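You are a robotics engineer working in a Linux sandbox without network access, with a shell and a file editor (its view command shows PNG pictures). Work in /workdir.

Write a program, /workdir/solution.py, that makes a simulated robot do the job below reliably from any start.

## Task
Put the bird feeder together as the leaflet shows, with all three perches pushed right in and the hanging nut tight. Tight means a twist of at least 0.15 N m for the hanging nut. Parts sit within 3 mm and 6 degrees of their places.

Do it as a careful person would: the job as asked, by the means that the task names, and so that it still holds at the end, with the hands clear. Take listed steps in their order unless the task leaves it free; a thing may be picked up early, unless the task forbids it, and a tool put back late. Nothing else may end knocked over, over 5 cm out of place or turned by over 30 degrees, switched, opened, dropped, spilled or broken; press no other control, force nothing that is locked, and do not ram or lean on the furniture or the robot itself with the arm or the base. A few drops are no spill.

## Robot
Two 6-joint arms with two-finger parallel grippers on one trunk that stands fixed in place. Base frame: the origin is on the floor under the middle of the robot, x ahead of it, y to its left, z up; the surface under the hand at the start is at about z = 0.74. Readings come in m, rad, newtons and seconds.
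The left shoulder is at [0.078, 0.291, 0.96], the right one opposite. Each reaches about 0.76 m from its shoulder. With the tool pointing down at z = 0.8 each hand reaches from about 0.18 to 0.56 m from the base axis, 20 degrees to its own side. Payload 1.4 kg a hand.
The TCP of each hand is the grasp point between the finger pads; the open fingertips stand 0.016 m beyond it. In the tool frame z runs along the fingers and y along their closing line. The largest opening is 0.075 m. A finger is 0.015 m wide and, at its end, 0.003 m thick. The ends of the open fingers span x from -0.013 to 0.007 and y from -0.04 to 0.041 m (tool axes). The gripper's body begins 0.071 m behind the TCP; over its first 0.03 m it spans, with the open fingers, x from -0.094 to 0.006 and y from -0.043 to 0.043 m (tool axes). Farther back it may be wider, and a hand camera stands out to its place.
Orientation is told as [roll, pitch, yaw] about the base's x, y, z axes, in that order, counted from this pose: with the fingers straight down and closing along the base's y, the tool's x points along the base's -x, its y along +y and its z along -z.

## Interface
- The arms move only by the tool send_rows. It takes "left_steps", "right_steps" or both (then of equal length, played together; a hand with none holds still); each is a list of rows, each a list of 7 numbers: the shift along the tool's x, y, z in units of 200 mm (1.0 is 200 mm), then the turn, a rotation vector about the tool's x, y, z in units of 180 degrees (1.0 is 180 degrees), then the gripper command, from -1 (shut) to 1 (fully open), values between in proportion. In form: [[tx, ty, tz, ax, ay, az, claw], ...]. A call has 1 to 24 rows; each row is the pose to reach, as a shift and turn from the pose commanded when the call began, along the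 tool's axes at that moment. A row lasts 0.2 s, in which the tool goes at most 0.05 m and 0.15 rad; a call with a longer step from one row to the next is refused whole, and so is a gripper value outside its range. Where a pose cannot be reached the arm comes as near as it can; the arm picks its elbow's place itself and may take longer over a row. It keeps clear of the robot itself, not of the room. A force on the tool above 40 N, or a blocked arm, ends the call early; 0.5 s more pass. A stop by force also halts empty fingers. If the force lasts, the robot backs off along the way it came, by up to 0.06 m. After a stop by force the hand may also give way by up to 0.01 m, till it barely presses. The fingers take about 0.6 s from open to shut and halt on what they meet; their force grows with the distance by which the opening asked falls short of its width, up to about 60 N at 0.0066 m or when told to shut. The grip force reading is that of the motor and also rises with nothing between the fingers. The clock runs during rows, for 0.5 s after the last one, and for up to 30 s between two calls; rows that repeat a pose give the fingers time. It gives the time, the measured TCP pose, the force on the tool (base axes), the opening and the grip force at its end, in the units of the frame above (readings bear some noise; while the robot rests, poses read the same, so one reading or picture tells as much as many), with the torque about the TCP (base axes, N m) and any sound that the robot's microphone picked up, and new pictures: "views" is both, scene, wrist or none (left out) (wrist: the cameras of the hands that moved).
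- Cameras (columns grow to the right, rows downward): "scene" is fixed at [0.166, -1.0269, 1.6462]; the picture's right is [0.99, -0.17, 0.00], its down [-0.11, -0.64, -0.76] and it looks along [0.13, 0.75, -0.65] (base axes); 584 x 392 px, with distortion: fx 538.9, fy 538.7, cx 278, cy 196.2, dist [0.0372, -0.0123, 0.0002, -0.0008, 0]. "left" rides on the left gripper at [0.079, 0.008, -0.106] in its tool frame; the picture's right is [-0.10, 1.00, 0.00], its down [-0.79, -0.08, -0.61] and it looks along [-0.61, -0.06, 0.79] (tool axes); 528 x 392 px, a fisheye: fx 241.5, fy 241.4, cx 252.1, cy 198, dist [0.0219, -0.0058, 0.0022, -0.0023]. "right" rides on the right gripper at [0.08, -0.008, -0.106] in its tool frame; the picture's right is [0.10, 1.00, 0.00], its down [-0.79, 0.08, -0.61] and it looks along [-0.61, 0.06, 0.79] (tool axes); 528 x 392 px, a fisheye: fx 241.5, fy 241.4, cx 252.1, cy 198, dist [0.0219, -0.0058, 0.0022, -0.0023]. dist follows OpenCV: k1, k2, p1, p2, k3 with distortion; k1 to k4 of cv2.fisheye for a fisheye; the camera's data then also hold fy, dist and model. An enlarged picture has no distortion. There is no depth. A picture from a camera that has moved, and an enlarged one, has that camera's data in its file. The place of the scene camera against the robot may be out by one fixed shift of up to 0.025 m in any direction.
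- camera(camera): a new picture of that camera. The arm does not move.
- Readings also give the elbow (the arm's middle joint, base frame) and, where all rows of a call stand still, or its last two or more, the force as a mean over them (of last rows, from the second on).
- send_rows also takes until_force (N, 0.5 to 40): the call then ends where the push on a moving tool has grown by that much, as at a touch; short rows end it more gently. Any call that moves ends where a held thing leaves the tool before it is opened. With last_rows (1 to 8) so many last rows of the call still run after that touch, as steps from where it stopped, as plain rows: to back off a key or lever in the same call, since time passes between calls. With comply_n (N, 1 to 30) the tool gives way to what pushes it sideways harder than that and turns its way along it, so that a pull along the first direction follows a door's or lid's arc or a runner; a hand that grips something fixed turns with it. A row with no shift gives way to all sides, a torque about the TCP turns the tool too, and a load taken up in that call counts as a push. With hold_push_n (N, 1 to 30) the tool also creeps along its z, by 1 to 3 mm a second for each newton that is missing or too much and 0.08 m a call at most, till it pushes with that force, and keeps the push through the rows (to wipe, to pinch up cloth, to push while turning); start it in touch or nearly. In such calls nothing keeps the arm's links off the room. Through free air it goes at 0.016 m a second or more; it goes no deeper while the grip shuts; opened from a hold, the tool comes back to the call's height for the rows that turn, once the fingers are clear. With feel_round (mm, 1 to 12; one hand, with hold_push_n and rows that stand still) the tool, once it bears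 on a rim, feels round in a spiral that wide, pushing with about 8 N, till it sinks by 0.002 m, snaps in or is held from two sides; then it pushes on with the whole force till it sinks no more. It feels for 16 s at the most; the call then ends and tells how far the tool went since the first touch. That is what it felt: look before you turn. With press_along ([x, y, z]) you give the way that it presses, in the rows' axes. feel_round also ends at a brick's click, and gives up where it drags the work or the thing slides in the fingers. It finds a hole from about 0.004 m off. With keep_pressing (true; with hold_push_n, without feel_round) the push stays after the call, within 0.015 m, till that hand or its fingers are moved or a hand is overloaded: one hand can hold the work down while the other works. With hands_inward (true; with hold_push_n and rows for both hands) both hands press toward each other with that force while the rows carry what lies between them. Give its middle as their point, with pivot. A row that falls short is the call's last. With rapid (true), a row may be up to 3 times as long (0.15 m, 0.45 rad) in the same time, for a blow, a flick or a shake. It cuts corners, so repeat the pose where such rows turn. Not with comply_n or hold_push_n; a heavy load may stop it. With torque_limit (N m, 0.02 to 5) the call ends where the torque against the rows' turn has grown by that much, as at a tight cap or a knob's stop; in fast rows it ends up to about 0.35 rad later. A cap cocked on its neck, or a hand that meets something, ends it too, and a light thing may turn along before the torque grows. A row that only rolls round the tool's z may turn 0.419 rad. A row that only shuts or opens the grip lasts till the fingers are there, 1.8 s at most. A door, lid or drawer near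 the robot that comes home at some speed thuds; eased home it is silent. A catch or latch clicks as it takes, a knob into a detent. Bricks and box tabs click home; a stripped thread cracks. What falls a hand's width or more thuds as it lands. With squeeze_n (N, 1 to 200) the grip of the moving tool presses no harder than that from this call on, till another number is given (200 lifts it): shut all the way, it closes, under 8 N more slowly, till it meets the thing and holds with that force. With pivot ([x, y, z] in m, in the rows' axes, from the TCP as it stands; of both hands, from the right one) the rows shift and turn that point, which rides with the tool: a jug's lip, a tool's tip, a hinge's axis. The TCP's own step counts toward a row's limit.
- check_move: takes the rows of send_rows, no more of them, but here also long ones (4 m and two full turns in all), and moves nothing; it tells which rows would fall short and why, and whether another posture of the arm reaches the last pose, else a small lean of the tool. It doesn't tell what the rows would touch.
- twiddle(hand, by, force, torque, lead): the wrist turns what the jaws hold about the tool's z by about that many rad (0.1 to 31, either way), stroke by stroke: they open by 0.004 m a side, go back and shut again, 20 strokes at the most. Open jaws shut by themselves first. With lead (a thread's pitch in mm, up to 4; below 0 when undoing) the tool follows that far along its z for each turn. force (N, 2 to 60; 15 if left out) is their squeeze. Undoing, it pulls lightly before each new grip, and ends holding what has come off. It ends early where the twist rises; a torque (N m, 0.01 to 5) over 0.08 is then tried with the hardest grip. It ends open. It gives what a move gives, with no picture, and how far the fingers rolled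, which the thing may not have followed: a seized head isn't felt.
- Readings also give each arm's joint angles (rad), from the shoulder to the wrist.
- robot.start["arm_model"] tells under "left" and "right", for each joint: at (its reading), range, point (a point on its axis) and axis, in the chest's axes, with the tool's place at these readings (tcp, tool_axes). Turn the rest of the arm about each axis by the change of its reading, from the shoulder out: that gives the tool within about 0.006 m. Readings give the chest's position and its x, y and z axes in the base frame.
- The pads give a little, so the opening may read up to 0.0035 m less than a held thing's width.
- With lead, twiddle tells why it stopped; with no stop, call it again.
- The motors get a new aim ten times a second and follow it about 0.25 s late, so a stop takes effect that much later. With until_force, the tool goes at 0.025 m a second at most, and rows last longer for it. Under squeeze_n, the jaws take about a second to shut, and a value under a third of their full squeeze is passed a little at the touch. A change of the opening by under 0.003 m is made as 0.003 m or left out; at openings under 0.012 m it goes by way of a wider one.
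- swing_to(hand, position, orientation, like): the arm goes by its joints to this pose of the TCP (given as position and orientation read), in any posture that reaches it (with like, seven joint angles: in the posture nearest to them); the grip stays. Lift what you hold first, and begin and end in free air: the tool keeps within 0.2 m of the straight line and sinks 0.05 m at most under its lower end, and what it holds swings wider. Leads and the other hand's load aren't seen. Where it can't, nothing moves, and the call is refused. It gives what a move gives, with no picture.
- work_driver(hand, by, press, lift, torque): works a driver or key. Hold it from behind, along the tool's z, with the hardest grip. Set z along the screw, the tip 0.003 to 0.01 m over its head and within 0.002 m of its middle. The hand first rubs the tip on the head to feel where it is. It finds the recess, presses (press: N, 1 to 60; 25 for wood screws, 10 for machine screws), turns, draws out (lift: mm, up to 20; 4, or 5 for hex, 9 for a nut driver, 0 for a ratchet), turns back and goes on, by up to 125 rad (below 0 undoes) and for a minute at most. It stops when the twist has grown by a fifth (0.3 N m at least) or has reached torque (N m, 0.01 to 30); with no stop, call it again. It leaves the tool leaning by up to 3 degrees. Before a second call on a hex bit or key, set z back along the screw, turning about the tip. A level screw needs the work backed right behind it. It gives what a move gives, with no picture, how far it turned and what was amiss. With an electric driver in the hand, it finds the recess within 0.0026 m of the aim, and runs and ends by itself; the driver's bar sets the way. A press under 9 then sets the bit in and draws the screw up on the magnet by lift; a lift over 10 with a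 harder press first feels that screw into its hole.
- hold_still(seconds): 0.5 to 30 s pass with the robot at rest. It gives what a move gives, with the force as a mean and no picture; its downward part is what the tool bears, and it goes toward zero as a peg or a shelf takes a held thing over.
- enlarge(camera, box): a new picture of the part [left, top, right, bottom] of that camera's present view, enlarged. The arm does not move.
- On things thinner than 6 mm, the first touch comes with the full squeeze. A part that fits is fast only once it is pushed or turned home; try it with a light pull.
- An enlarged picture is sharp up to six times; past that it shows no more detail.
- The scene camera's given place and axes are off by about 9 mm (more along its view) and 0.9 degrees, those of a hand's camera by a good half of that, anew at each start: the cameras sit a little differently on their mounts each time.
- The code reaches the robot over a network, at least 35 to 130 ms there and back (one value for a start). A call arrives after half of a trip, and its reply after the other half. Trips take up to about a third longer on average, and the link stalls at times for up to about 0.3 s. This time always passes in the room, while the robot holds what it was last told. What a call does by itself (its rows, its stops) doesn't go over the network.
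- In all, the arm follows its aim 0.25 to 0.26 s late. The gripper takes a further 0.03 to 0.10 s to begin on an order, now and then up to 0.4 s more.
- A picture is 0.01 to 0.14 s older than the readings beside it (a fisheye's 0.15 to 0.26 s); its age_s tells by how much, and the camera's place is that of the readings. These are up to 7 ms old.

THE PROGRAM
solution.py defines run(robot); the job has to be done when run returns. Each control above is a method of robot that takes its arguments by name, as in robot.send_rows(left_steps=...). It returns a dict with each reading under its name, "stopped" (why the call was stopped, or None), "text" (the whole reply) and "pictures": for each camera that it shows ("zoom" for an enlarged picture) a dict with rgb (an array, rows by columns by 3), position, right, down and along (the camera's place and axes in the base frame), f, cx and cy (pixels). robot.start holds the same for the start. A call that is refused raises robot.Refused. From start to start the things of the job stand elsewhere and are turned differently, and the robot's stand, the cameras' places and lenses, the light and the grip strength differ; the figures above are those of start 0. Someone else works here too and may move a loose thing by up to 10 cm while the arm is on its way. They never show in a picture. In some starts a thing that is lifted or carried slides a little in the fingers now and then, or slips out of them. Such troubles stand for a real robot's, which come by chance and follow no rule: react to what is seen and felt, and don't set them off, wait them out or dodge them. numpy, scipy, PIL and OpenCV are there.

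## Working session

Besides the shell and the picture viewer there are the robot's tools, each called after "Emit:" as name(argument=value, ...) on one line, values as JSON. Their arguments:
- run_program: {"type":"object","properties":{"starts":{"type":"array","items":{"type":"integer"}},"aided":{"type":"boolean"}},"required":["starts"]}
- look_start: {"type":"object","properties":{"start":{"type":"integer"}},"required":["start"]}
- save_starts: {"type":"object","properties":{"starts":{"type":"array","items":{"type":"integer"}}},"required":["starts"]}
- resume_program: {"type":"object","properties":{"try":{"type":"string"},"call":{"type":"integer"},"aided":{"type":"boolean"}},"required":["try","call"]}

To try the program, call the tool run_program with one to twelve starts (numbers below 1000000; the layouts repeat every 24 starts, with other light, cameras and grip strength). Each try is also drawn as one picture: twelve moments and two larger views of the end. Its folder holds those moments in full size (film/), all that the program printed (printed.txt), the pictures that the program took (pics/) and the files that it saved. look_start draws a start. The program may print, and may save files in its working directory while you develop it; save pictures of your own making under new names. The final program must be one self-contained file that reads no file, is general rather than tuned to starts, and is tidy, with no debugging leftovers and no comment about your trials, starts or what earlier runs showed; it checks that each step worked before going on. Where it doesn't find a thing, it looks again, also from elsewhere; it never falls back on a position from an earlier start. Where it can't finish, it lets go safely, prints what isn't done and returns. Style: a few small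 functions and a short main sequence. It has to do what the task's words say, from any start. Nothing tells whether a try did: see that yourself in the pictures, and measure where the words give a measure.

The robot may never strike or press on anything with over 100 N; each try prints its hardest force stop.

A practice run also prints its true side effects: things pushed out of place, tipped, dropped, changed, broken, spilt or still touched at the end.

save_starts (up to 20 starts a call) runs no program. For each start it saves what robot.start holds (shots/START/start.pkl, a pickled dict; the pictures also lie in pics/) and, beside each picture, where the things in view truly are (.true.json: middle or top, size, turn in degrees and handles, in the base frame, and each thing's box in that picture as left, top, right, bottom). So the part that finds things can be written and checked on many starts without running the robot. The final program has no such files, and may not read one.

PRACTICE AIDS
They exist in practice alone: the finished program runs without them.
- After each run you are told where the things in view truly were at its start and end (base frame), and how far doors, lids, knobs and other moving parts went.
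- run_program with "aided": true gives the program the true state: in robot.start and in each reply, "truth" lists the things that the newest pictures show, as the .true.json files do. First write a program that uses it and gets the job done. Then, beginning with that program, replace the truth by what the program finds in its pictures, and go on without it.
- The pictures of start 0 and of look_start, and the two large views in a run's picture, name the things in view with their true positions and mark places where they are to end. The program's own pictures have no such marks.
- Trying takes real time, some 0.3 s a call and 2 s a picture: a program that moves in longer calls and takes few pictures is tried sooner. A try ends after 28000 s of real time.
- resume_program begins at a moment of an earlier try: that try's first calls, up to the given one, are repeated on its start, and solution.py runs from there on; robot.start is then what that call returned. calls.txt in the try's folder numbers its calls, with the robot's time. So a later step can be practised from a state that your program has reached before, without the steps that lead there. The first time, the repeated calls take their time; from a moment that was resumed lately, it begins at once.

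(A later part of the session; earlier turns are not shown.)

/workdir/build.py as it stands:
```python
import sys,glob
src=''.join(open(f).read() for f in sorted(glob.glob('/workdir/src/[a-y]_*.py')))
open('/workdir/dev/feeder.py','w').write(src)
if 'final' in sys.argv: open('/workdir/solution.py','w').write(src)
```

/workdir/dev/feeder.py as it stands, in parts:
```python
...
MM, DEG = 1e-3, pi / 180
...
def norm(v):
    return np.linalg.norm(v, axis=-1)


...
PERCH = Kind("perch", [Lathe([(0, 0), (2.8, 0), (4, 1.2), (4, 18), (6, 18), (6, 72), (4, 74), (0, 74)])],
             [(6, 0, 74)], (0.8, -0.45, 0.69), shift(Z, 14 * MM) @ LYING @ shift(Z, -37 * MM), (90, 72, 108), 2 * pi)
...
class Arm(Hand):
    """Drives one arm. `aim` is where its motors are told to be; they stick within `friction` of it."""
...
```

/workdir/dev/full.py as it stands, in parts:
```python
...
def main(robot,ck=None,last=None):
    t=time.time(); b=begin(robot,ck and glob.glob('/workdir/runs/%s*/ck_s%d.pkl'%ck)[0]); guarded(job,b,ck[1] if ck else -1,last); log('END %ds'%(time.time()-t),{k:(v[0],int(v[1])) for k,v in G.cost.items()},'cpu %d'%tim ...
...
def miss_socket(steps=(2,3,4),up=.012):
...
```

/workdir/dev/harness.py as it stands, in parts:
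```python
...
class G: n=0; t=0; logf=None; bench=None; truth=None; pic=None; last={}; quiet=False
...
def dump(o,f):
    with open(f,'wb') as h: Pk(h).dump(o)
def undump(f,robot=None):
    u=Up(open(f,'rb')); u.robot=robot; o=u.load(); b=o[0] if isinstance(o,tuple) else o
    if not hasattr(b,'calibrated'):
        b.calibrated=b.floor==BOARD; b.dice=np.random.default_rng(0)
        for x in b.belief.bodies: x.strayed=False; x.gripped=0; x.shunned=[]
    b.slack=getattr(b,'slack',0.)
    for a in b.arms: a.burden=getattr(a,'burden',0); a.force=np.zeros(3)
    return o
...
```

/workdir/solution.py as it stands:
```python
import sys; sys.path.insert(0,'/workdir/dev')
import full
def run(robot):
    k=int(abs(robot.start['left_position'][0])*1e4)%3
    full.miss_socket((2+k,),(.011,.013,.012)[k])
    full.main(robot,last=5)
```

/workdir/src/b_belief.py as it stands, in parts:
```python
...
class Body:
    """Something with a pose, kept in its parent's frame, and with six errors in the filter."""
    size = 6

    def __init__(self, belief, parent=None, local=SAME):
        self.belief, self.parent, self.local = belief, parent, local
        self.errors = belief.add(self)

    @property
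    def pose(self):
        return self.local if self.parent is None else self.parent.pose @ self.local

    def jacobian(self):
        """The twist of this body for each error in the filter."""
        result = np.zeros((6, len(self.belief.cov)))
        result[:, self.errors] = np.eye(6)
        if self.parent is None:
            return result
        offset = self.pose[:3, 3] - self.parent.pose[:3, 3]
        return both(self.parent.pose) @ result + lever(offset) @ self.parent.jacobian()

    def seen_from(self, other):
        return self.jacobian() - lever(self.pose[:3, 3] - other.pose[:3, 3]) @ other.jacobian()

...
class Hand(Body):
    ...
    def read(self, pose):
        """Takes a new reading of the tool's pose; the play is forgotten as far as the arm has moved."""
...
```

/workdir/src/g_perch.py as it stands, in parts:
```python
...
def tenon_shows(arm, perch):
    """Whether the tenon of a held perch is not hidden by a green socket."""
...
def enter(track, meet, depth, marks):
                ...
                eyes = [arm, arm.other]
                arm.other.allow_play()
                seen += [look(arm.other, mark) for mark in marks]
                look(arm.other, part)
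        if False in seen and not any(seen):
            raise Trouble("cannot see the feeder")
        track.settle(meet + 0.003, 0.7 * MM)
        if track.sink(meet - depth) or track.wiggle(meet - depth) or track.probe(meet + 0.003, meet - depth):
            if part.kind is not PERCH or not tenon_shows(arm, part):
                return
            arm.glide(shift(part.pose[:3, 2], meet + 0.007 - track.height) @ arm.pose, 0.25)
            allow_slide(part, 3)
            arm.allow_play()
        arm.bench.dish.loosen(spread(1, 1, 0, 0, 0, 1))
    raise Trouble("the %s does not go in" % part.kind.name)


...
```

```bash
cd /workdir; cp keep/v1.py solution.py; for d in runs/093_*; do echo "== $d"; grep -E '!!|perch out|END|Error' $d/log.txt | cut -c1-150 | head -30; done
```

```text
== runs/093_start145
  51  113.8 !! has_moved False [ 0.3 -0.2 -0.1] joints [ 3.  0.  6. -3.  1.  3.]
 205  311.8 !! injected miss
 211  316.4 !! tenon True n 24 median -0.44 [-0.49 -0.42]
 231  337.2 !! tenon False n 24 median 1.13 [0.8  1.42]
 239  348.5    perch out 0.4
 285  409.5 !! tenon False n 40 median 0.86 [0.61 1.12]
 293  424.4    perch out 0.7
 361  542.5 !! tenon False n 31 median 0.91 [0.78 1.03]
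 369  555.3    perch out 0.7
 373  564.8 END 827s {'send_rows': (215, 523), 'enlarge': (143, 145), 'camera': (15, 15)} cpu 80
== runs/093_start146
  51  109.2 !! has_moved False [ 0.4  0.5 -2.2] joints [-8.  2. -2. -4. -5. -4.]
 211  314.8 !! injected miss
 217  318.7 !! tenon True n 40 median -0.44 [-0.49 -0.34]
 244  347.5 !! tenon False n 40 median 1.13 [0.62 1.21]
 252  361.6    perch out 0.9
 323  478.8 !! tenon False n 40 median 0.78 [0.62 1.26]
 331  489.7    perch out 0.9
 374  541.9 !! tenon False n 40 median 1.01 [0.53 1.45]
 382  554.0    perch out 0.6
 385  558.7 END 814s {'send_rows': (228, 479), 'enlarge': (142, 145), 'camera': (15, 16)} cpu 94
== runs/093_start150
  51  113.7 !! has_moved False [-0.8 -0.1 -0.7] joints [ 2. -5.  2.  4. -4.  1.]
 223  385.8 !! injected miss
 229  389.9 !! tenon True n 40 median -0.24 [-0.34 -0.  ]
 251  407.9 !! tenon False n 40 median 1.23 [0.56 1.44]
 259  421.6    perch out 0.8
 298  470.3 !! tenon False n 24 median 0.73 [0.3  0.86]
 305  480.4    perch out 0.7
 375  591.8 !! tenon False n 16 median 1.32 [0.93 1.42]
 383  603.9    perch out 1.0
 388  614.9 END 900s {'send_rows': (214, 502), 'enlarge': (158, 171), 'camera': (16, 16)} cpu 116
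== runs/093_start154
  55  117.7 !! has_moved False [1.6 2.9 1.5] joints [ 3.  0. -6. -2.  3.  6.]
 209  324.9 !! injected miss
 221  341.9 !! tenon False n 24 median 0.60 [0.49 0.94]
 229  354.1    perch out 0.5
 268  401.0 !! tenon False n 40 median 0.61 [0.3  1.06]
 276  413.8    perch out 0.2
 348  524.1 !! tenon False n 40 median 1.34 [0.98 1.42]
 356  537.5    perch out 0.9
 359  542.5 END 795s {'send_rows': (205, 494), 'enlarge': (139, 136), 'camera': (15, 14)} cpu 79
== runs/093_start158
  50  102.0 !! has_moved False [-0.8  0.2 -0.6] joints [ 3.  2. -4. -0.  0.  1.]
 324  472.9 !! tenon False too few points
 333  487.4    perch out 0.7
 404  599.0 !! injected miss
 410  602.9 !! tenon False too few points
 433  636.5 !! trouble: the perch is not in its place
 440  640.8 !! trouble: cannot pick up the fallen perch
 502  722.1 !! tenon False n 40 median 1.49 [0.7  1.57]
 510  732.4    perch out 1.1
 560  793.8 !! tenon False n 40 median 0.67 [0.49 1.18]
 567  802.7    perch out 0.1
 572  813.6 END 1144s {'send_rows': (321, 683), 'enlarge': (227, 200), 'camera': (24, 21)} cpu 143
== runs/093_start165
  54  117.7 !! has_moved False [-0.6 -0.1 -0.4] joints [-3. -4.  5. -2.  6. -3.]
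 244  378.5 !! injected miss
 250  382.5 !! tenon True n 24 median -0.51 [-0.61 -0.47]
 271  403.6 !! tenon True n 24 median 0.22 [-0.46  0.5 ]
 288  416.9 !! tenon False n 24 median 0.89 [0.51 0.98]
 296  430.0    perch out 0.0
 332  473.4 !! tenon False n 24 median 1.04 [0.74 1.23]
 340  485.9    perch out 0.7
 410  596.1 !! tenon False n 32 median 1.07 [1.02 1.16]
 418  607.8    perch out 0.7
 421  613.0 END 888s {'send_rows': (236, 514), 'enlarge': (164, 159), 'camera': (21, 20)} cpu 103
== runs/093_start167
  52  108.6 !! has_moved False [ 0.   0.3 -0.2] joints [-4. -5. -6.  7. -4. -2.]
 194  304.7 !! trouble: the left arm cannot bring the collar there
 294  445.9 !! injected miss
 299  449.5 !! tenon True n 24 median -0.46 [-0.47 -0.42]
 320  480.2 !! tenon False n 24 median 0.79 [-0.07  0.89]
 328  492.2    perch out 0.9
 389  597.7 !! tenon False n 25 median 1.06 [0.61 1.17]
 397  609.7    perch out 0.4
 464  713.0 !! tenon False n 24 median 1.27 [1.1  1.31]
 472  724.6    perch out 0.3
 477  735.1 END 1043s {'send_rows': (277, 653), 'enlarge': (180, 158), 'camera': (20, 18)} cpu 125
== runs/093_start170
  58  109.5 !! has_moved True [-50.7 -48.7  -1.7] joints [ -4.   0.   5. -10.  -3.   1.]
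  58  109.5 !! trouble: the dish was moved during the survey
 105  210.9 !! has_moved False [1.4 1.4 0.8] joints [ -4.   0. -12.   6.   0.   7.]
 270  414.3 !! injected miss
 276  418.2 !! tenon True n 25 median -0.36 [-0.43 -0.24]
 350  502.1 !! tenon True n 25 median -0.48 [-0.5  -0.45]
 373  520.9 !! tenon False n 24 median 1.18 [1.06 1.25]
 381  531.9    perch out 0.9
 445  636.2 !! tenon False n 25 median 1.35 [1.28 1.39]
 453  647.9    perch out 0.7
 490  687.2 !! tenon False n 27 median 0.84 [0.74 1.45]
 497  696.2    perch out 0.5
 500  701.0 END 998s {'send_rows': (301, 646), 'enlarge': (179, 160), 'camera': (20, 18)} cpu 106
== runs/093_start182
  52  108.1 !! has_moved False [ 0.1  0.3 -0. ] joints [ -3.  -3.   2. -10.   1.  -4.]
 331  476.9 !! tenon False n 40 median 1.13 [0.71 1.25]
 339  488.1    perch out 0.8
 382  541.0 !! injected miss
 389  547.6 !! tenon True n 32 median -0.26 [-0.39 -0.07]
 478  659.1 !! tenon True n 32 median -0.46 [-0.48 -0.45]
 505  681.5 !! tenon False n 32 median 0.72 [0.49 0.9 ]
 512  694.0    perch out 1.0
 583  806.8 !! tenon False n 32 median 1.10 [1.01 1.18]
 591  819.0    perch out 0.3
 595  827.7 END 1182s {'send_rows': (363, 761), 'enlarge': (210, 189), 'camera': (22, 19)} cpu 126
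== runs/093_start191
  51  101.3 !! has_moved False [-0.5  0.1 -0.1] joints [-5. -9. 16.  0. -3. -4.]
 299  419.3 !! injected miss
 307  424.9 !! tenon True n 16 median -0.42 [-0.46 -0.39]
 324  443.8 !! tenon False n 16 median 1.01 [0.54 1.28]
 332  455.7    perch out 0.5
 376  504.4 !! tenon False n 24 median 1.30 [0.33 1.36]
 383  513.0    perch out 0.4
 448  611.0 !! tenon False n 16 median 1.59 [1.57 1.63]
 456  622.9    perch out 0.6
 459  627.8 END 908s {'send_rows': (272, 560), 'enlarge': (167, 148), 'camera': (20, 18)} cpu 97
```

```bash
cd /workdir; awk '$1>=262 && $1<=375' runs/093_start170/log.txt | cut -c1-170 | head -150
```

```text
 262  407.3 see R perch ok agree 0.95 chi 0.1 size 200 [-0.  -0.4  0.2 -0.1  0.  -0. ] 0.3s
 262  407.3       ERR rel [-0.4 -0.1 -0.2] collar [-0.4  0.  13.5  0.  -0.  -4.1] doubt 1.09
 263  407.3 see R collar ok agree 0.82 chi 0.8 size 200 [-0.4 -0.3 -0.5 -0.1 -0.1  0.1] 0.4s
 263  407.3       ERR rel [-0.1  0.3  0.2] collar [-0.3  0.  13.4  0.  -0.  -4.1] doubt 0.55
 264  407.3 see R dish ok agree 0.80 chi 0.1 size 200 [ 0.1 -0.1  0.1  0.  -0.  -0. ] 0.3s
 264  407.3       ERR rel [-0.1  0.3  0.1] collar [-0.4  0.1 13.4  0.  -0.  -4.1] doubt 0.54
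 270  414.3 !! injected miss
 272  416.2    sink from [-10.7  -0.2  51.2  -0.   -0.5  -0.1] doubt 0.85
 273  417.2    sink want 45.2 [ 0.2 17.4 40.6 -0.2  1.   0.3] [-0.2, -0.7, -0.8]
 274  418.2    sink want 39.2 [ 2.3 25.7 29.7 -0.3  2.2  1.1] [-1.1, -2.6, 0.0]
 275  418.2 see R perch ok agree 0.92 chi 0.1 size 200 [-0.  -0.3  0.1 -0.1  0.  -0. ] 0.4s
 275  418.2       ERR rel [-0.6  0.2 -1.3] collar [-0.4  0.1 13.4  0.  -0.  -4.1] doubt 0.95
 276  418.2 !! tenon True n 25 median -0.36 [-0.43 -0.24]
 281  423.7 see R perch ok agree 0.95 chi 0.0 size 200 [-0.   0.   0.1  0.1 -0.   0. ] 0.2s
 281  423.7       ERR rel [ 0.1 -1.2 -1.5] collar [-0.4  0.1 13.4  0.  -0.  -4.1] doubt 3.93
 282  423.7 see R collar ok agree 0.84 chi 0.3 size 200 [ 0.5 -1.5 -1.1 -0.2 -0.   0.2] 1.2s
 282  423.7       ERR rel [-0.4  0.2 -0.7] collar [-0.3  0.1 13.4  0.  -0.  -4.1] doubt 0.72
 283  423.7 see R dish ok agree 0.81 chi 0.9 size 200 [ 0.1 -0.   0.1  0.1  0.1 -0.2] 0.5s
 283  423.7       ERR rel [-0.4  0.3 -0.7] collar [-0.4  0.1 13.4 -0.  -0.1 -4.1] doubt 0.64
 284  429.4 > watch_across 
 286  433.2 see L collar ok agree 0.79 chi 2.5 size 175 [-0.5 -2.9 -1.   0.   0.4 -0.4] 0.5s
 286  433.2       ERR rel [-0.5 -0.6 -0.7] collar [-0.4  0.1 13.4  0.  -0.  -4.1] doubt 0.63
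 287  433.2 see L dish ok agree 0.79 chi 0.8 size 200 [ 0.3  0.1  0.1  0.1 -0.1 -0. ] 0.7s
 287  433.2       ERR rel [-0.5 -0.7 -0.7] collar [-0.4  0.1 13.3  0.  -0.  -4.1] doubt 0.63
 288  433.2 see L perch ok agree 0.88 chi 2.6 size 166 [ 0.2  0.5  0.5 -0.1 -0.2  0.3] 0.4s
 288  433.2       ERR rel [-0.1 -0.5 -0.5] collar [-0.4  0.1 13.3 -0.  -0.  -4.1] doubt 0.30
 293  439.4    sink from [-1.9 -0.4 52.3 -0.   0.5 -0.4] doubt 0.51
 294  440.4    sink want 46.3 [ 0.7 -3.1 48.3  0.3 -0.3 -0.4] [-2.1, -1.8, -0.2]
 295  441.3    sink want 40.3 [ 1.3 -2.4 45.3  0.6 -0.9 -0.3] [-1.8, -3.5, 0.8]
 295  441.3    sink failed
 295  441.3    wiggle
 297  449.1    sink from [ 4.7  1.  44.4  0.1  0.1 -0.3] doubt 0.87
 298  450.0    sink want 38.4 [ 1.6 -2.4 45.5  0.4 -1.1 -0.4] [-0.7, -2.7, 0.4]
 298  450.0    sink failed
 298  450.0    probe
 304  456.4    sink from [-3.2  0.8 49.7 -0.1  0.6  0.3] doubt 1.08
 305  457.9    sink want 43.7 [ 0.8  6.4 45.9  0.2  0.2 -0. ] [-2.2, -2.3, -0.8]
 306  458.9    sink want 37.7 [ 1.   5.2 45.4  0.7 -1.2 -0.4] [-1.7, -3.9, 0.3]
 306  458.9    sink failed
 308  461.4    sink from [-2.  -1.9 50.8  0.1  0.2 -0.5] doubt 1.17
 309  462.4    sink want 44.8 [-0.3  6.2 45.9  0.3  0.3  0.1] [-1.3, -2.5, -0.1]
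 310  463.4    sink want 38.8 [-0.4  5.2 45.3  0.3 -0.7 -0.6] [-1.3, -4.4, 0.7]
 310  463.4    sink failed
 315  468.8    sink from [-1.9  1.9 50.8  0.1  0.2  1.1] doubt 1.23
 316  470.4    sink want 44.8 [ 2.8  6.4 47.  -0.  -0.2  0.3] [-1.7, -1.0, -0.1]
 317  471.3    sink want 38.8 [ 1.7  5.4 45.5  0.3 -1.1 -0.4] [-2.0, -4.3, 1.4]
 317  471.3    sink failed
 319  473.9    sink from [ 1.4 -2.1 51.4  0.   0.2 -0. ] doubt 1.27
 320  474.8    sink want 45.4 [-1.3  1.8 48.2 -0.1  0.1  0.4] [-1.2, -1.5, -0.3]
 321  476.4    sink want 39.4 [-0.9  3.5 45.2  0.5 -0.5 -0.2] [-1.5, -5.1, -0.3]
 321  476.4    sink failed
 327  482.8    sink from [ 0.7  2.  52.7  0.1  0.   0. ] doubt 1.29
 328  483.7    sink want 46.7 [ 3.3  0.4 47.  -0.   0.1  0.2] [-1.4, -1.4, 0.2]
 329  484.7    sink want 40.7 [ 3.   0.1 45.5  0.1 -0.6 -0.5] [-2.4, -3.9, 0.2]
 329  484.7    sink failed
 332  488.2    sink from [ 1.5  0.5 51.  -0.   0.2  0. ] doubt 1.30
 333  489.2    sink want 45.0 [ 2.2  3.4 46.   0.3  0.3  0.3] [-2.3, -3.5, -0.1]
 334  490.1    sink want 39.0 [ 2.4  1.8 45.3  0.6 -0.6 -0.3] [-2.0, -3.9, 1.0]
 334  490.1    sink failed
 334  490.1    probe False [-0.8  0.   0. ]
 336  491.7 see R perch ok agree 0.97 chi 0.4 size 200 [-0.1 -0.   0.6  0.8 -0.   0. ] 0.2s
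 336  491.7       ERR rel [ 0.9 -1.   0.1] collar [-0.4  0.1 13.3 -0.  -0.  -4.1] doubt 1.89
 337  491.7 see R collar ok agree 0.85 chi 1.0 size 200 [ 1.6  0.6  0.3  0.1 -0.1 -0. ] 0.4s
 337  491.7       ERR rel [-0.5 -1.4 -0.2] collar [-0.4  0.1 13.3 -0.  -0.  -4.1] doubt 0.55
 338  491.7 see R dish ok agree 0.81 chi 1.8 size 200 [-0.5 -0.8  0.1  0.   0.1  0.2] 0.3s
 338  491.7       ERR rel [-0.2 -1.2 -0.2] collar [-0.4  0.  13.3 -0.  -0.  -4.1] doubt 0.52
 339  491.7 see L perch ok agree 0.92 chi 2.0 size 163 [-0.3  1.6  0.1  0.   0.2  0. ] 0.2s
 339  491.7       ERR rel [-0.1  0.5 -0.6] collar [-0.4  0.  13.3 -0.  -0.  -4.1] doubt 0.34
 340  491.7 see L collar ok agree 0.83 chi 5.1 size 200 [ 0.7  1.  -0.7  0.1  0.1 -0.5] 0.6s
 340  491.7       ERR rel [-0.4 -0.5 -0.3] collar [-0.3  0.1 13.3 -0.  -0.  -4.1] doubt 0.27
 341  491.7 see L dish ok agree 0.83 chi 10.3 size 200 [-0.4 -0.6  0.2  0.  -0.  -0. ] 0.3s
 341  491.7       ERR rel [-0.3 -0.1 -0.3] collar [-0.2  0.3 13.2 -0.  -0.  -4.1] doubt 0.27
 346  499.0    sink from [-1.6  0.  52.1  0.   1.9  0.3] doubt 0.45
 347  500.6    sink want 46.1 [ 2.7  8.1 46.6  0.1  0.9  0.6] [-1.7, -2.1, 0.4]
 348  502.1    sink want 40.1 [ 4.3 10.8 34.1 -0.1  2.   1. ] [-1.8, -1.8, -0.4]
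 349  502.1 see R perch ok agree 0.93 chi 0.0 size 200 [-0.  -0.1  0.   0.   0.  -0. ] 0.1s
 349  502.1       ERR rel [-2.9  1.3 -1.3] collar [-0.2  0.3 13.2 -0.  -0.  -4.1] doubt 0.86
 350  502.1 !! tenon True n 25 median -0.48 [-0.5  -0.45]
 354  506.1 see R perch ok agree 0.96 chi 0.0 size 200 [-0.  -0.1  0.4  0.3 -0.  -0. ] 0.3s
 354  506.1       ERR rel [-2.7  1.  -1.1] collar [-0.2  0.3 13.2 -0.  -0.  -4.1] doubt 4.37
 355  506.1 see R collar ok agree 0.62 chi 0.7 size 198 [-2.4  1.8 -0.8  0.   0.1  0.4] 0.6s
 355  506.1       ERR rel [-1.  -0.5 -0.4] collar [-0.2  0.3 13.2 -0.  -0.  -4.1] doubt 0.74
 356  506.1 see R dish ok agree 0.79 chi 0.4 size 200 [-0.1 -0.4 -0.1 -0.   0.1  0. ] 0.3s
 356  506.1       ERR rel [-0.9 -0.4 -0.3] collar [-0.2  0.3 13.3 -0.  -0.  -4.1] doubt 0.64
 357  506.1 see L perch ok agree 0.91 chi 0.6 size 165 [-0.3  0.5  0.3 -0.2 -0.1  0.2] 0.1s
 357  506.1       ERR rel [-0.7 -0.4 -0.3] collar [-0.2  0.3 13.3 -0.  -0.  -4.1] doubt 0.36
 358  506.1 see L collar ok agree 0.82 chi 1.5 size 200 [ 0.8 -0.4 -0.6  0.   0.1 -0.3] 0.8s
 358  506.1       ERR rel [-0.9 -0.3 -0.3] collar [-0.2  0.3 13.2 -0.  -0.  -4.1] doubt 0.31
 359  506.1 see L dish ok agree 0.81 chi 3.3 size 200 [-0.3 -0.3  0.1 -0.  -0.   0. ] 0.4s
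 359  506.1       ERR rel [-0.8 -0.1 -0.3] collar [-0.1  0.4 13.2 -0.   0.  -4.1] doubt 0.30
 360  510.5 > watch_across 
 362  511.6 see L collar ok agree 0.83 chi 1.0 size 175 [ 0.2 -0.8 -1.2  0.   0.2 -0.1] 0.6s
 362  511.6       ERR rel [-0.8 -0.2 -0.3] collar [-0.1  0.4 13.2 -0.   0.  -4.1] doubt 0.30
 363  511.6 see L dish ok agree 0.82 chi 4.6 size 200 [-0.4 -0.3  0.2 -0.  -0.1 -0. ] 0.2s
 363  511.6       ERR rel [-0.8 -0.1 -0.3] collar [-0.   0.4 13.2 -0.   0.  -4.1] doubt 0.30
 364  511.6 see L perch ok agree 0.88 chi 1.1 size 168 [-0.2  0.5  0.3 -0.1 -0.   0.1] 0.1s
 364  511.6       ERR rel [-0.8 -0.  -0.3] collar [-0.   0.4 13.2 -0.   0.  -4.1] doubt 0.30
 368  516.8    sink from [-1.3 -0.2 51.7 -0.2  1.  -0.2] doubt 0.59
 369  518.3    sink want 45.7 [-0.4  0.2 46.7 -0.1  0.1 -0.2] [-1.8, -1.3, 0.3]
 370  519.3    sink want 39.7 [-0.9  0.8 37.2 -0.1  0.4  0.2] [-0.9, -2.4, -0.2]
 371  520.9    sink want 32.0 [-0.3  1.1 30.5 -0.1  0.6  0.2] [-1.2, -2.9, -0.9]
 372  520.9 see R perch ok agree 0.94 chi 0.1 size 200 [ 0.1 -0.1 -0.   0.  -0.  -0.1] 0.5s
 372  520.9       ERR rel [-0.8  0.9 -0.5] collar [-0.   0.4 13.2 -0.   0.  -4.1] doubt 0.92
 373  520.9 !! tenon False n 24 median 1.18 [1.06 1.25]
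 375  523.5 > let_go 
```

```bash
cd /workdir; python3 - <<'E'
import glob,cv2,numpy as np,sys
sys.path.insert(0,'dev')
fs=sorted(glob.glob('runs/093_start1[67][05]/tenon_*.jpg'))+sorted(glob.glob('runs/093_start182/tenon_*.jpg'))+sorted(glob.glob('runs/093_start154/tenon_*.jpg'))
ims=[]
for f in fs:
    im=cv2.resize(cv2.imread(f),(300,300)); cv2.putText(im,f[14:17]+' '+f[-8:-4],(3,18),0,.6,(0,255,255),2); ims.append(im)
while len(ims)%5: ims.append(np.zeros_like(ims[0]))
cv2.imwrite('pics/m.png',np.vstack([np.hstack(ims[i:i+5]) for i in range(0,len(ims),5)]))
E
```

```text
(no output)
```

View /workdir/pics/m.png

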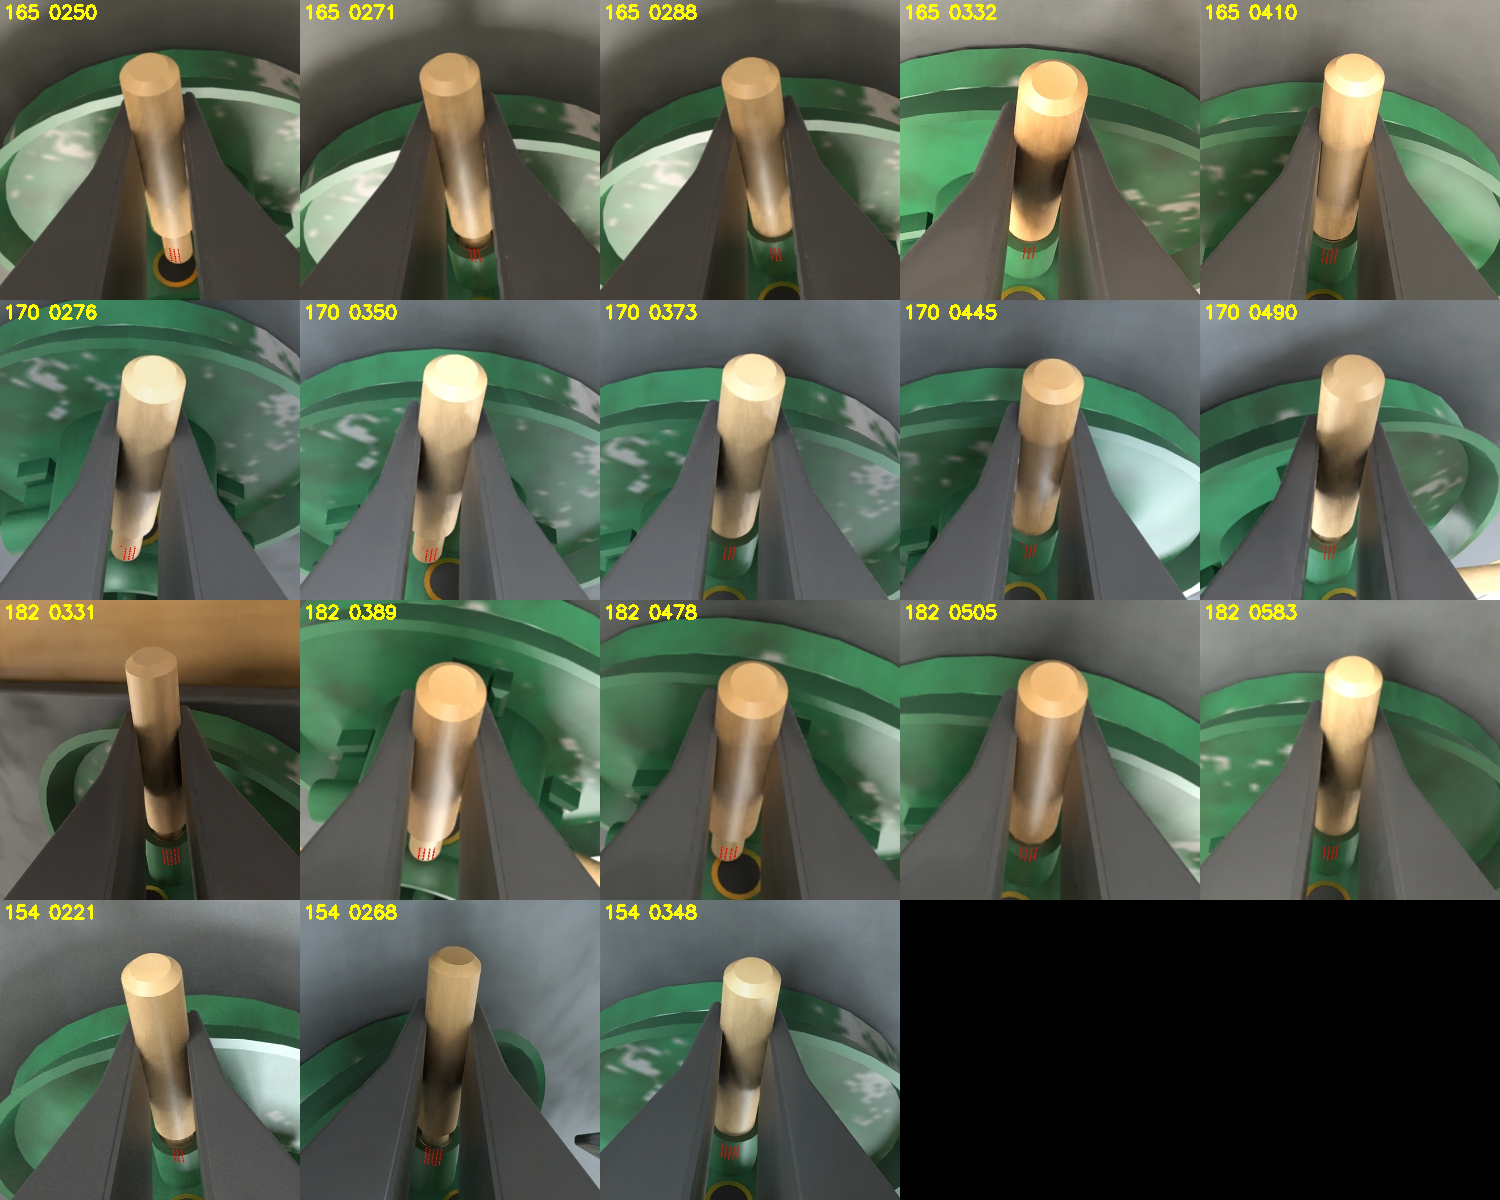

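```bash
cd /workdir; cat > /tmp/fr.py <<'E'
import sys; sys.path.insert(0,'/workdir/dev')
from harness import *
run=sys.argv[1]; lo,hi=int(sys.argv[2]),int(sys.argv[3]); last=None
for f in sorted(glob.glob(run+'/m/*.pkl')):
    n=int(f[-8:-4])
    if lo<=n<=hi:
        b,side,i,ref,a=undump(f)
        s=' '.join('%s %s q %s'%(a.side[0],(a.friction*1e3).round(1),a.joints.round(2)) for a in b.arms if a.held)
        if s!=last and s: print(n,s)
        last=s
E
python3 /tmp/fr.py runs/093_start170 200 500; python3 /tmp/fr.py runs/093_start182 300 600; head -3 runs/093_start170/calls.txt; sed -n 345,350p runs/093_start170/calls.txt | cut -c1-400
```

```text
207 l [3.  9.9 5.  6.8 8.1 6.2] q [-0.07  0.83  1.29  0.94  1.25  1.67]
209 l [3.  9.9 5.  6.8 8.1 6.2] q [-0.1   0.11  1.93  0.99  1.03  1.66]
213 l [3.  9.9 5.  6.8 8.1 6.2] q [0.27 0.29 1.5  1.22 1.23 1.74]
218 l [ 3.  10.4  5.   6.8  8.   6.6] q [0.27 0.45 1.98 0.58 1.24 1.81]
253 r [3.  8.6 4.5 5.8 7.  6. ] q [0.46 0.26 2.21 0.36 1.71 0.4 ]
256 r [3.  8.6 4.5 5.8 7.  6. ] q [ 0.99  0.62  1.66  0.54  1.36 -0.74]
262 r [3.  8.7 5.5 5.4 6.1 6.2] q [ 0.79  0.72  1.56  0.58  1.45 -0.6 ]
275 r [3.  8.7 6.5 5.6 6.2 5.8] q [ 0.82  0.72  1.46  0.63  1.44 -0.58]
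281 r [2.7 9.7 7.  6.  5.9 6. ] q [ 0.79  0.72  1.56  0.58  1.44 -0.6 ]
336 r [ 3.1 10.2  9.6  8.   6.8  5.8] q [ 0.79  0.72  1.57  0.57  1.44 -0.6 ]
349 r [ 3.1 10.2  9.6  8.   6.8  5.7] q [ 0.81  0.76  1.47  0.61  1.44 -0.58]
354 r [ 3.6 11.2  9.9  8.   7.2  5.9] q [ 0.79  0.73  1.54  0.6   1.45 -0.6 ]
372 r [ 3.6 11.2  9.   7.   7.3  5.7] q [ 0.82  0.8   1.43  0.63  1.45 -0.57]
402 l [ 3.5 11.8  6.8  7.8  8.6  6.6] q [ 0.41  0.31  1.63  0.97  1.1  -1.24]
405 l [ 3.5 11.8  6.8  7.8  8.6  6.6] q [0.6  0.47 1.4  1.12 2.1  1.38]
426 r [ 3.6 11.6  8.   6.   6.5  5.9] q [0.26 0.2  2.29 0.34 1.66 0.21]
429 r [ 3.6 11.6  8.   6.   6.5  5.9] q [ 0.58  1.01  0.87  0.69  1.26 -1.  ]
436 r [ 3.6 12.4  9.   7.2  6.5  6.2] q [ 0.69  1.01  1.01  0.94  1.36 -1.11]
444 r [ 3.6 12.4  9.   7.2  6.5  6.2] q [ 0.73  1.06  0.92  0.96  1.36 -1.07]
471 r [ 3.6 11.9  8.7  6.2  6.6  6.7] q [ 0.05  0.17  2.33  0.32  1.6  -0.  ]
473 r [ 3.6 11.9  8.7  6.2  6.6  6.7] q [0.96 0.74 1.49 0.68 2.12 1.23]
481 r [ 4.2 11.9  8.8  6.9  6.7  6.5] q [1.03 0.79 1.48 0.42 1.8  1.34]
489 r [ 4.2 11.9  8.8  7.2  6.7  6.6] q [0.98 0.81 1.46 0.41 1.78 1.3 ]
306 l [2.1 9.9 7.2 5.9 6.1 4.9] q [0.83 1.23 0.55 1.11 1.56 0.82]
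309 l [2.1 9.9 7.2 5.9 6.1 4.9] q [-0.21  0.28  2.22  0.29  1.42 -0.54]
315 l [ 2.4 10.2  7.2  5.8  5.7  4.9] q [-0.24  0.36  2.3   0.59  1.11 -0.51]
330 l [ 2.4 10.2  7.2  5.8  6.   4.9] q [-0.21  0.41  2.23  0.59  1.1  -0.47]
359 r [2.6 9.  5.8 6.  6.1 6. ] q [0.37 0.34 2.15 0.23 1.71 0.34]
362 r [2.6 9.  5.8 6.  6.1 6. ] q [ 0.78  1.13  0.79  0.34  1.15 -0.9 ]
372 r [2.3 9.6 4.8 5.  5.8 6.8] q [ 0.89  1.16  0.8   0.76  1.27 -0.95]
388 r [ 2.3 10.6  6.8  6.6  5.8  5.9] q [ 0.92  1.18  0.66  0.85  1.28 -0.93]
395 r [ 2.2 11.6  6.8  6.3  5.9  6.2] q [ 0.89  1.16  0.79  0.77  1.28 -0.95]
465 r [ 2.4 14.6  8.8  7.4  6.   5.3] q [ 0.89  1.16  0.8   0.76  1.28 -0.95]
477 r [ 2.4 14.6  8.8  8.2  6.   5.3] q [ 0.92  1.23  0.61  0.86  1.27 -0.94]
488 r [ 2.3 16.   9.   7.3  5.7  5.1] q [ 0.89  1.18  0.75  0.81  1.28 -0.96]
504 r [ 2.3 16.   9.   7.3  5.4  5.2] q [ 0.93  1.25  0.6   0.86  1.3  -0.93]
534 l [ 2.4 12.2  6.3  3.9  6.4  4.9] q [0.3  0.14 1.85 1.03 2.15 1.42]
538 l [ 2.4 12.2  6.3  3.9  6.4  4.9] q [ 0.58  0.64  1.17  0.97  1.18 -0.91]
557 r [ 2.3 15.2  7.5  6.3  5.5  5.7] q [0.18 0.41 2.01 0.45 1.59 0.17]
560 r [ 2.3 15.2  7.5  6.3  5.5  5.7] q [ 0.77  0.61  1.67  0.76  1.42 -0.96]
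566 r [ 2.7 15.2  7.6  6.3  5.5  5.9] q [ 0.52  0.65  1.7   0.56  1.35 -0.74]
582 r [ 2.7 15.2  7.6  5.8  6.2  5.5] q [ 0.57  0.72  1.58  0.62  1.37 -0.7 ]
1 2.8 s send_rows
2 2.8 s enlarge
3 7.5 s send_rows
345 498.1 s send_rows
346 499.0 s send_rows
347 500.6 s send_rows
348 502.1 s send_rows
349 502.2 s enlarge
350 502.4 s enlarge
```

```bash
cd /workdir; grep -E 'sink|injected|tenon|wiggle|probe' runs/093_start182/log.txt | awk '$1>=320' | cut -c1-130 | head -70; echo; grep -E 'sink|injected|tenon|wiggle|probe' runs/093_start158/log.txt | awk '$1>=300' | cut -c1-130 | head -50
```

```text
 327  474.3    sink from [-1.6  0.3 48.3 -0.1  1.2 -0.4] doubt 0.72
 328  475.9    sink want 42.3 [-0.   0.9 43.5 -0.3 -0.5  0.1] [-2.0, -0.3, 1.0]
 329  476.9    sink want 36.3 [-0.   0.9 32.3  0.3  0.9  0.1] [-0.8, -0.2, 0.6]
 331  476.9 !! tenon False n 40 median 1.13 [0.71 1.25]
 382  541.0 !! injected miss
 385  544.5    sink from [-13.8   1.7  52.7   0.1  -0.2  -0. ] doubt 1.11
 386  546.1    sink want 46.7 [-1.6 22.4 45.6 -0.1  0.3  0.6] [-1.7, -2.9, 0.1]
 387  547.6    sink want 40.7 [-1.  27.9 33.4 -0.3  1.4  1.3] [-1.0, -1.6, 0.4]
 389  547.6 !! tenon True n 32 median -0.26 [-0.39 -0.07]
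 408  573.5    sink from [-1.8  0.3 51.6 -0.2  0.7  0.1] doubt 0.70
 409  575.1    sink want 45.6 [-2.6  2.7 47.3  0.2  0.2  0.2] [-2.3, -2.6, 0.4]
 410  576.7    sink want 39.6 [-3.   3.3 44.9  0.9 -0.4 -0.3] [-1.6, -5.5, 0.5]
 410  576.7    sink failed
 410  576.7    wiggle
 412  584.4    sink from [ 3.8  0.4 43.7  0.3  0.4 -0.2] doubt 1.21
 413  586.0    sink want 37.7 [-3.9 -1.5 45.   1.  -0.8 -0. ] [-1.1, -1.5, 0.3]
 413  586.0    sink failed
 413  586.0    probe
 422  595.5    sink from [-2.  -0.2 51.6  0.1  0.  -0.1] doubt 1.37
 423  597.1    sink want 45.6 [-1.6  8.4 47.5  0.3  0.2  0.3] [-0.6, -1.6, 0.2]
 424  598.6    sink want 39.6 [-1.   8.5 44.6  0.4 -0.1 -0. ] [-1.6, -5.6, 0.3]
 424  598.6    sink failed
 427  602.1    sink from [-1.4 -3.3 50.  -0.3  0.6 -0.8] doubt 1.42
 428  603.1    sink want 44.0 [ 4.2  1.8 46.8 -0.   0.  -0.5] [-2.2, -1.4, -0.1]
 429  604.7    sink want 38.0 [ 3.4  3.2 44.6  0.2 -0.6 -0.9] [-1.1, -3.2, 0.7]
 429  604.7    sink failed
 435  611.2    sink from [-1.6  3.  50.5  0.1 -0.1 -0.1] doubt 1.46
 436  612.8    sink want 44.5 [-3.3 -0.9 46.3  0.1  0.  -0.1] [-2.1, -2.6, -0.3]
 437  614.4    sink want 38.5 [-3.  -0.4 44.4  0.2 -0.3 -0.3] [-0.6, -5.2, 0.7]
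 437  614.4    sink failed
 444  622.5    sink from [ 1.2 -2.9 51.7 -0.1  0.1 -0.1] doubt 1.47
 445  624.1    sink want 45.7 [-1.4  6.  45.3  0.   0.1  0.8] [-1.3, -2.1, 0.5]
 446  625.1    sink want 39.7 [-1.   5.6 44.4  0.6 -0.1  0.1] [-3.0, -5.7, 0.6]
 446  625.1    sink failed
 453  633.2    sink from [ 6.7 -1.7 52.1 -0.1 -0.2 -0.5] doubt 1.48
 454  634.8    sink want 46.1 [-3.2  0.3 48.3  0.  -0.2  0.2] [-1.2, -2.0, 0.2]
 455  636.3    sink want 40.1 [-4.7  1.5 44.6  0.2 -0.2  0.2] [-1.8, -4.9, 0.5]
 456  637.9    sink want 34.1 [-4.6  1.5 43.5  0.8 -0.9 -0.6] [-0.8, -5.5, 0.9]
 456  637.9    sink failed
 460  643.9    sink from [ 1.1 -0.4 50.  -0.2  0.1  0.1] doubt 1.48
 461  645.5    sink want 44.0 [-2.2  0.3 45.4 -0.   0.2  0.3] [-2.6, -3.2, 0.5]
 462  647.1    sink want 38.0 [-2.2  0.5 44.3  0.  -0.5 -0.3] [-1.6, -4.4, 0.4]
 462  647.1    sink failed
 462  647.1    probe False [-0.8  0.1 -0. ]
 474  655.8    sink from [-0.8  0.  51.8 -0.1  1.8 -0. ] doubt 0.61
 475  657.5    sink want 45.8 [-3.5  8.  47.6  0.3  0.8  0.6] [-3.0, -2.8, 0.3]
 476  659.1    sink want 39.8 [-2.5 12.8 33.2 -0.3  1.7  0.8] [-2.1, -2.3, -0.3]
 478  659.1 !! tenon True n 32 median -0.46 [-0.48 -0.45]
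 501  678.4    sink from [-0.7 -0.4 51.2  0.  -0.4  0.5] doubt 0.66
 502  679.9    sink want 45.2 [ 0.3 -0.4 44.6 -0.2 -0.   0. ] [-1.8, -2.8, 0.0]
 503  681.5    sink want 39.2 [ 1.3  0.3 33.3 -0.7  0.6  0.3] [-1.8, -3.5, -1.5]
 505  681.5 !! tenon False n 32 median 0.72 [0.49 0.9 ]
 578  803.3    sink from [-1.2 -0.4 50.5  0.2  0.8  1. ] doubt 0.53
 579  804.9    sink want 44.5 [ 0.2 -0.8 42.9  0.2 -0.1 -0. ] [-1.6, -0.5, 0.2]
 580  805.8    sink want 38.5 [-0.3  0.2 35.  -0.2  0.3  0.5] [-1.3, -1.0, -0.9]
 581  806.8    sink want 32.0 [-0.9  1.1 28.  -0.3  0.6  0.2] [-1.9, -1.6, -0.6]
 583  806.8 !! tenon False n 32 median 1.10 [1.01 1.18]

 320  471.0    sink from [-1.1  4.5 48.2  0.4  0.2  1.1] doubt 0.87
 321  472.0    sink want 42.2 [-0.   0.2 41.8 -0.  -0.   0.1] [-1.6, -3.0, 0.0]
 322  472.9    sink want 36.2 [-0.   1.1 31.4 -0.1  0.4  0.2] [-0.1, -0.5, -0.3]
 324  472.9 !! tenon False too few points
 404  599.0 !! injected miss
 406  600.9    sink from [-14.7  -0.8  50.4   0.1   0.   -0.3] doubt 0.92
 407  601.9    sink want 44.4 [-0.3 17.8 44.2 -0.4  0.4 -0.5] [-0.9, -1.7, 0.0]
 408  602.9    sink want 38.4 [-0.1 21.4 33.   0.1  1.6 -0.3] [-1.6, -0.8, 0.3]
 410  602.9 !! tenon False too few points
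 496  718.2    sink from [-1.   0.8 54.3 -0.5  0.8 -0.4] doubt 0.66
 497  719.2    sink want 48.3 [-1.3  0.3 48.8  0.   0.1  0.1] [-2.3, 1.2, -0.2]
 498  720.2    sink want 42.3 [-1.6 -0.1 39.8 -0.1  0.4 -0.1] [-1.8, 0.5, -0.6]
 499  721.1    sink want 36.3 [-1.7  0.1 35.9 -0.2  0.1 -0.3] [-1.4, 0.9, -1.0]
 500  722.1    sink want 32.0 [-1.5 -0.3 30.7 -0.3  0.2 -0.2] [-1.9, -0.3, -0.6]
 502  722.1 !! tenon False n 40 median 1.49 [0.7  1.57]
 556  791.8    sink from [-0.6 -1.1 50.9 -0.2 -0.  -0.3] doubt 0.81
 557  792.8    sink want 44.9 [-1.3 -0.7 45.5  0.1 -0.4  0.4] [-0.5, 1.0, 0.1]
 558  793.8    sink want 38.9 [-0.4  0.5 32.8 -0.5  0.6  0. ] [2.3, -1.2, -1.1]
 560  793.8 !! tenon False n 40 median 0.67 [0.49 1.18]
```

```bash
cd /workdir; python3 - <<'E'
import sys; sys.path.insert(0,'dev'); from ed import *
sub('f_handle.py','''    @property
    def height(self):
        return (inv(self.base.pose @ self.frame) @ self.part.pose)[2, 3]
''','''    @property
    def height(self):
        return (inv(self.base.pose @ self.frame) @ self.part.pose)[2, 3]

    @property
    def astray(self):
        return norm((inv(self.base.pose @ self.frame) @ self.part.pose)[:2, 3])
''')
sub('g_perch.py','''            if part.kind is not PERCH or not tenon_shows(arm, part):''','''            if part.kind is not PERCH or not (tenon_shows(arm, part) or track.astray > 7 * MM):''')
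s=open('dev/full.py').read()
if 'sends.pkl' not in s:
    s+='''
_send3=F.Arm.send
def send3(self,aims,loaded,**k):
    q0,a0=self.joints.copy(),self.aim.copy()
    try: return _send3(self,aims,loaded,**k)
    finally:
        if G.logf:
            with open('sends.pkl','ab') as h: pickle.dump(dict(n=G.n,side=self.side,q0=q0,a0=a0,aims=np.array(aims),q1=self.joints.copy(),a1=self.aim.copy(),loaded=bool(loaded),burden=self.burden,friction=self.friction.copy(),force=G.reply[self.side+'_force'],angles=G.reply.get(self.side+'_joint angles'),held=len(self.held),who=[f.name for f in traceback.extract_stack()[-8:-1]]),h)
F.Arm.send=send3
'''
    open('dev/full.py','w').write(s)
E
python3 build.py; cat > solution.py <<'E'
import sys; sys.path.insert(0,'/workdir/dev')
import full
def run(robot):
    full.miss_socket((3,),.012)
    full.main(robot,last=5)
E
sed -n 120,244p src/b_belief.py
```

```text
        self.points, self.axes = array(model["point"])[real] @ chest + origin, unit(array(model["axis"])[real] @ chest)
        self.tool = frame(array(model["tcp"]) @ chest + origin,
                          Rotation.from_matrix((array(model["tool_axes"]) @ chest).T).as_rotvec())
        to_wrist = np.linalg.lstsq(np.c_[self.axes[4], -self.axes[5]], self.points[5] - self.points[4], rcond=None)[0]
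        self.wrist = self.points[4] + to_wrist[0] * self.axes[4]
        self.ahead = np.cross(self.axes[1], Z)

    def links(self, joints):
        """How far each link has moved from where it was at the zero readings."""
        moves = frame(self.points, self.axes * (joints - self.zero)[..., None]) @ frame(-self.points)
        for k in range(1, 6):
            moves[..., k, :, :] = moves[..., k - 1, :, :] @ moves[..., k, :, :]
        return moves

    def forward(self, joints):
        return self.links(joints)[..., 5, :, :] @ self.tool

    def inverse(self, pose):
        """The joint angles, elbow up, for a pose of the tool; not a number where it is too far."""
        move, across = pose @ inv(self.tool), self.axes[1]
        wrist = move[..., :3, :3] @ self.wrist + move[..., :3, 3]
        swing = turned(Z, self.ahead, wrist - self.points[0])
        rest = rot(np.multiply.outer(-swing, Z)) @ move[..., :3, :3]
        pointing = rest @ self.axes[5]
        pitch = turned(across, np.cross(across, self.axes[5]), np.cross(across, pointing))
        rest = rot(np.multiply.outer(-pitch, across)) @ rest
        bend = turned(self.axes[4], self.axes[5], rest @ self.axes[5])
        rest = rot(np.multiply.outer(-bend, self.axes[4])) @ rest
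        roll = turned(self.axes[5], across, rest @ across)
        shoulder, elbow, knuckle, hand = (complex((p - self.points[0]) @ self.ahead, p[2])
                                          for p in (*self.points[1:4], self.wrist))
        goal = norm((wrist - self.points[0])[..., :2]) + 1j * wrist[..., 2] - (hand - knuckle) * np.exp(-1j * pitch)
        a, b, c = abs(elbow - shoulder), abs(knuckle - elbow), abs(goal - shoulder)
        with np.errstate(invalid="ignore"):
            upper = (goal - shoulder) / c * a * np.exp(1j * np.arccos((a * a + c * c - b * b) / (2 * a * c)))
            lift = -np.angle(upper / (elbow - shoulder))
            fold = -np.angle((goal - shoulder - upper) / (knuckle - elbow)) - lift
            joints = self.zero + np.stack([swing * self.axes[0, 2], lift, fold, pitch - lift - fold, bend, roll], -1)
            return self.limits.mean(1) + wrap(joints - self.limits.mean(1))

    def screws(self, joints, point):
        """The twist at this point of the tool for a turn of each joint."""
        moves = self.links(joints)
        axes = (moves[..., :3, :3] @ self.axes[..., None])[..., 0]
        through = (moves[..., :3, :3] @ self.points[..., None])[..., 0] + moves[..., :3, 3]
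        point = moves[..., 5, :3, :3] @ apply(self.tool, point) + moves[..., 5, :3, 3]
        return np.concatenate([np.cross(axes, point[..., None, :] - through), axes], -1)


class Hand(Body):
    """Where a hand truly is. Its errors: shift of the base, joint offsets, sag, and play that changes with moves."""
    size = 21
    OFFSETS, SAG, PLAY = slice(3, 9), slice(9, 15), slice(15, 21)
    PLAY_SIZE = array([0.08, 0.08, 0.08, 0.15, 0.15, 0.2]) * DEG
    WEIGHT_AT = array([-0.044, 0, -0.11])

    def __init__(self, belief, start, side):
        super().__init__(belief)
        self.side, self.linkage = side, Linkage(start, side)
        self.joints, self.gap = self.linkage.zero, OPEN
        self.values = np.zeros(self.size)
        self.values[self.SAG] = array([0, 0, 0, 3.5, 4, 0]) * DEG
        self.forget()
        self.camera, self.tips = Body(belief), Part(belief, TIPS, self)
        self.lens = Picture(start["pictures"][side])
        self.mount = inv(tool_pose(start, side)) @ self.lens.read_pose
        self.camera.place(self, self.mount, spread(3, 3, 5, 0.5, 0.5, 0.5), self.mount)

    def forget(self):
        """Doubts all that has been learnt of the arm's errors."""
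        self.loosen(np.diag(np.r_[0.01, 0.008, 0.008, array([0.7, 0.7, 0.7, 3.5, 1.2, 3, 0, 2, 2, 2, 2, 1]) * DEG,
                                  self.PLAY_SIZE] ** 2))

    def allow_play(self):
        """Allows that the arm is a good deal off in its present posture."""
        self.loosen(np.diag(np.r_[np.zeros(self.PLAY.start), 5 * self.PLAY_SIZE] ** 2))

    def load(self, joints):
        return -self.linkage.screws(joints, self.WEIGHT_AT)[..., 2]

    def bias(self, joints):
        return self.values[self.OFFSETS] + self.values[self.PLAY] + self.values[self.SAG] * self.load(joints)

    def pose_at(self, joints):
        return frame(self.values[:3]) @ self.linkage.forward(joints + self.bias(joints))

    def joints_for(self, pose):
        """The readings at which the hand truly is at this pose."""
        true = self.linkage.inverse(frame(-self.values[:3]) @ pose)
        return true - self.bias(np.nan_to_num(true) - self.values[self.OFFSETS])

    @property
    def pose(self):
        return self.local

    def jacobian(self):
        screws = self.linkage.screws(self.joints + self.bias(self.joints), np.zeros(3)).T
        result = np.zeros((6, len(self.belief.cov)))
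        result[:, self.errors] = np.c_[np.eye(6)[:, :3], screws, screws * self.load(self.joints), screws]
        return result

    def correct(self, change):
        self.values = self.values + change
        self.local = self.pose_at(self.joints)

    def read(self, pose):
        """Takes a new reading of the tool's pose; the play is forgotten as far as the arm has moved."""
        joints = self.linkage.inverse(pose)
        if np.isfinite(joints).all():
            play = np.arange(len(self.belief.cov))[self.errors][self.PLAY]
            kept = np.exp(-abs(joints - self.joints).max() / 0.3)
            self.belief.cov[play] *= kept
            self.belief.cov[:, play] *= kept
            self.belief.cov[play, play] += (1 - kept ** 2) * self.PLAY_SIZE ** 2
            self.values[self.PLAY] *= kept
            self.joints = joints
        self.local = self.pose_at(self.joints)

    def solids(self):
        return [(FINGERS[s], self.pose @ shift(Y, s * self.gap / 2)) for s in (1, -1)] + [(PALM, self.pose)]


def tool_pose(readings, side):
    turn = Rotation.from_euler("xyz", readings[side + "_orientation"]).as_rotvec()
    return frame(readings[side + "_position"], turn) @ FINGERS_DOWN
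```

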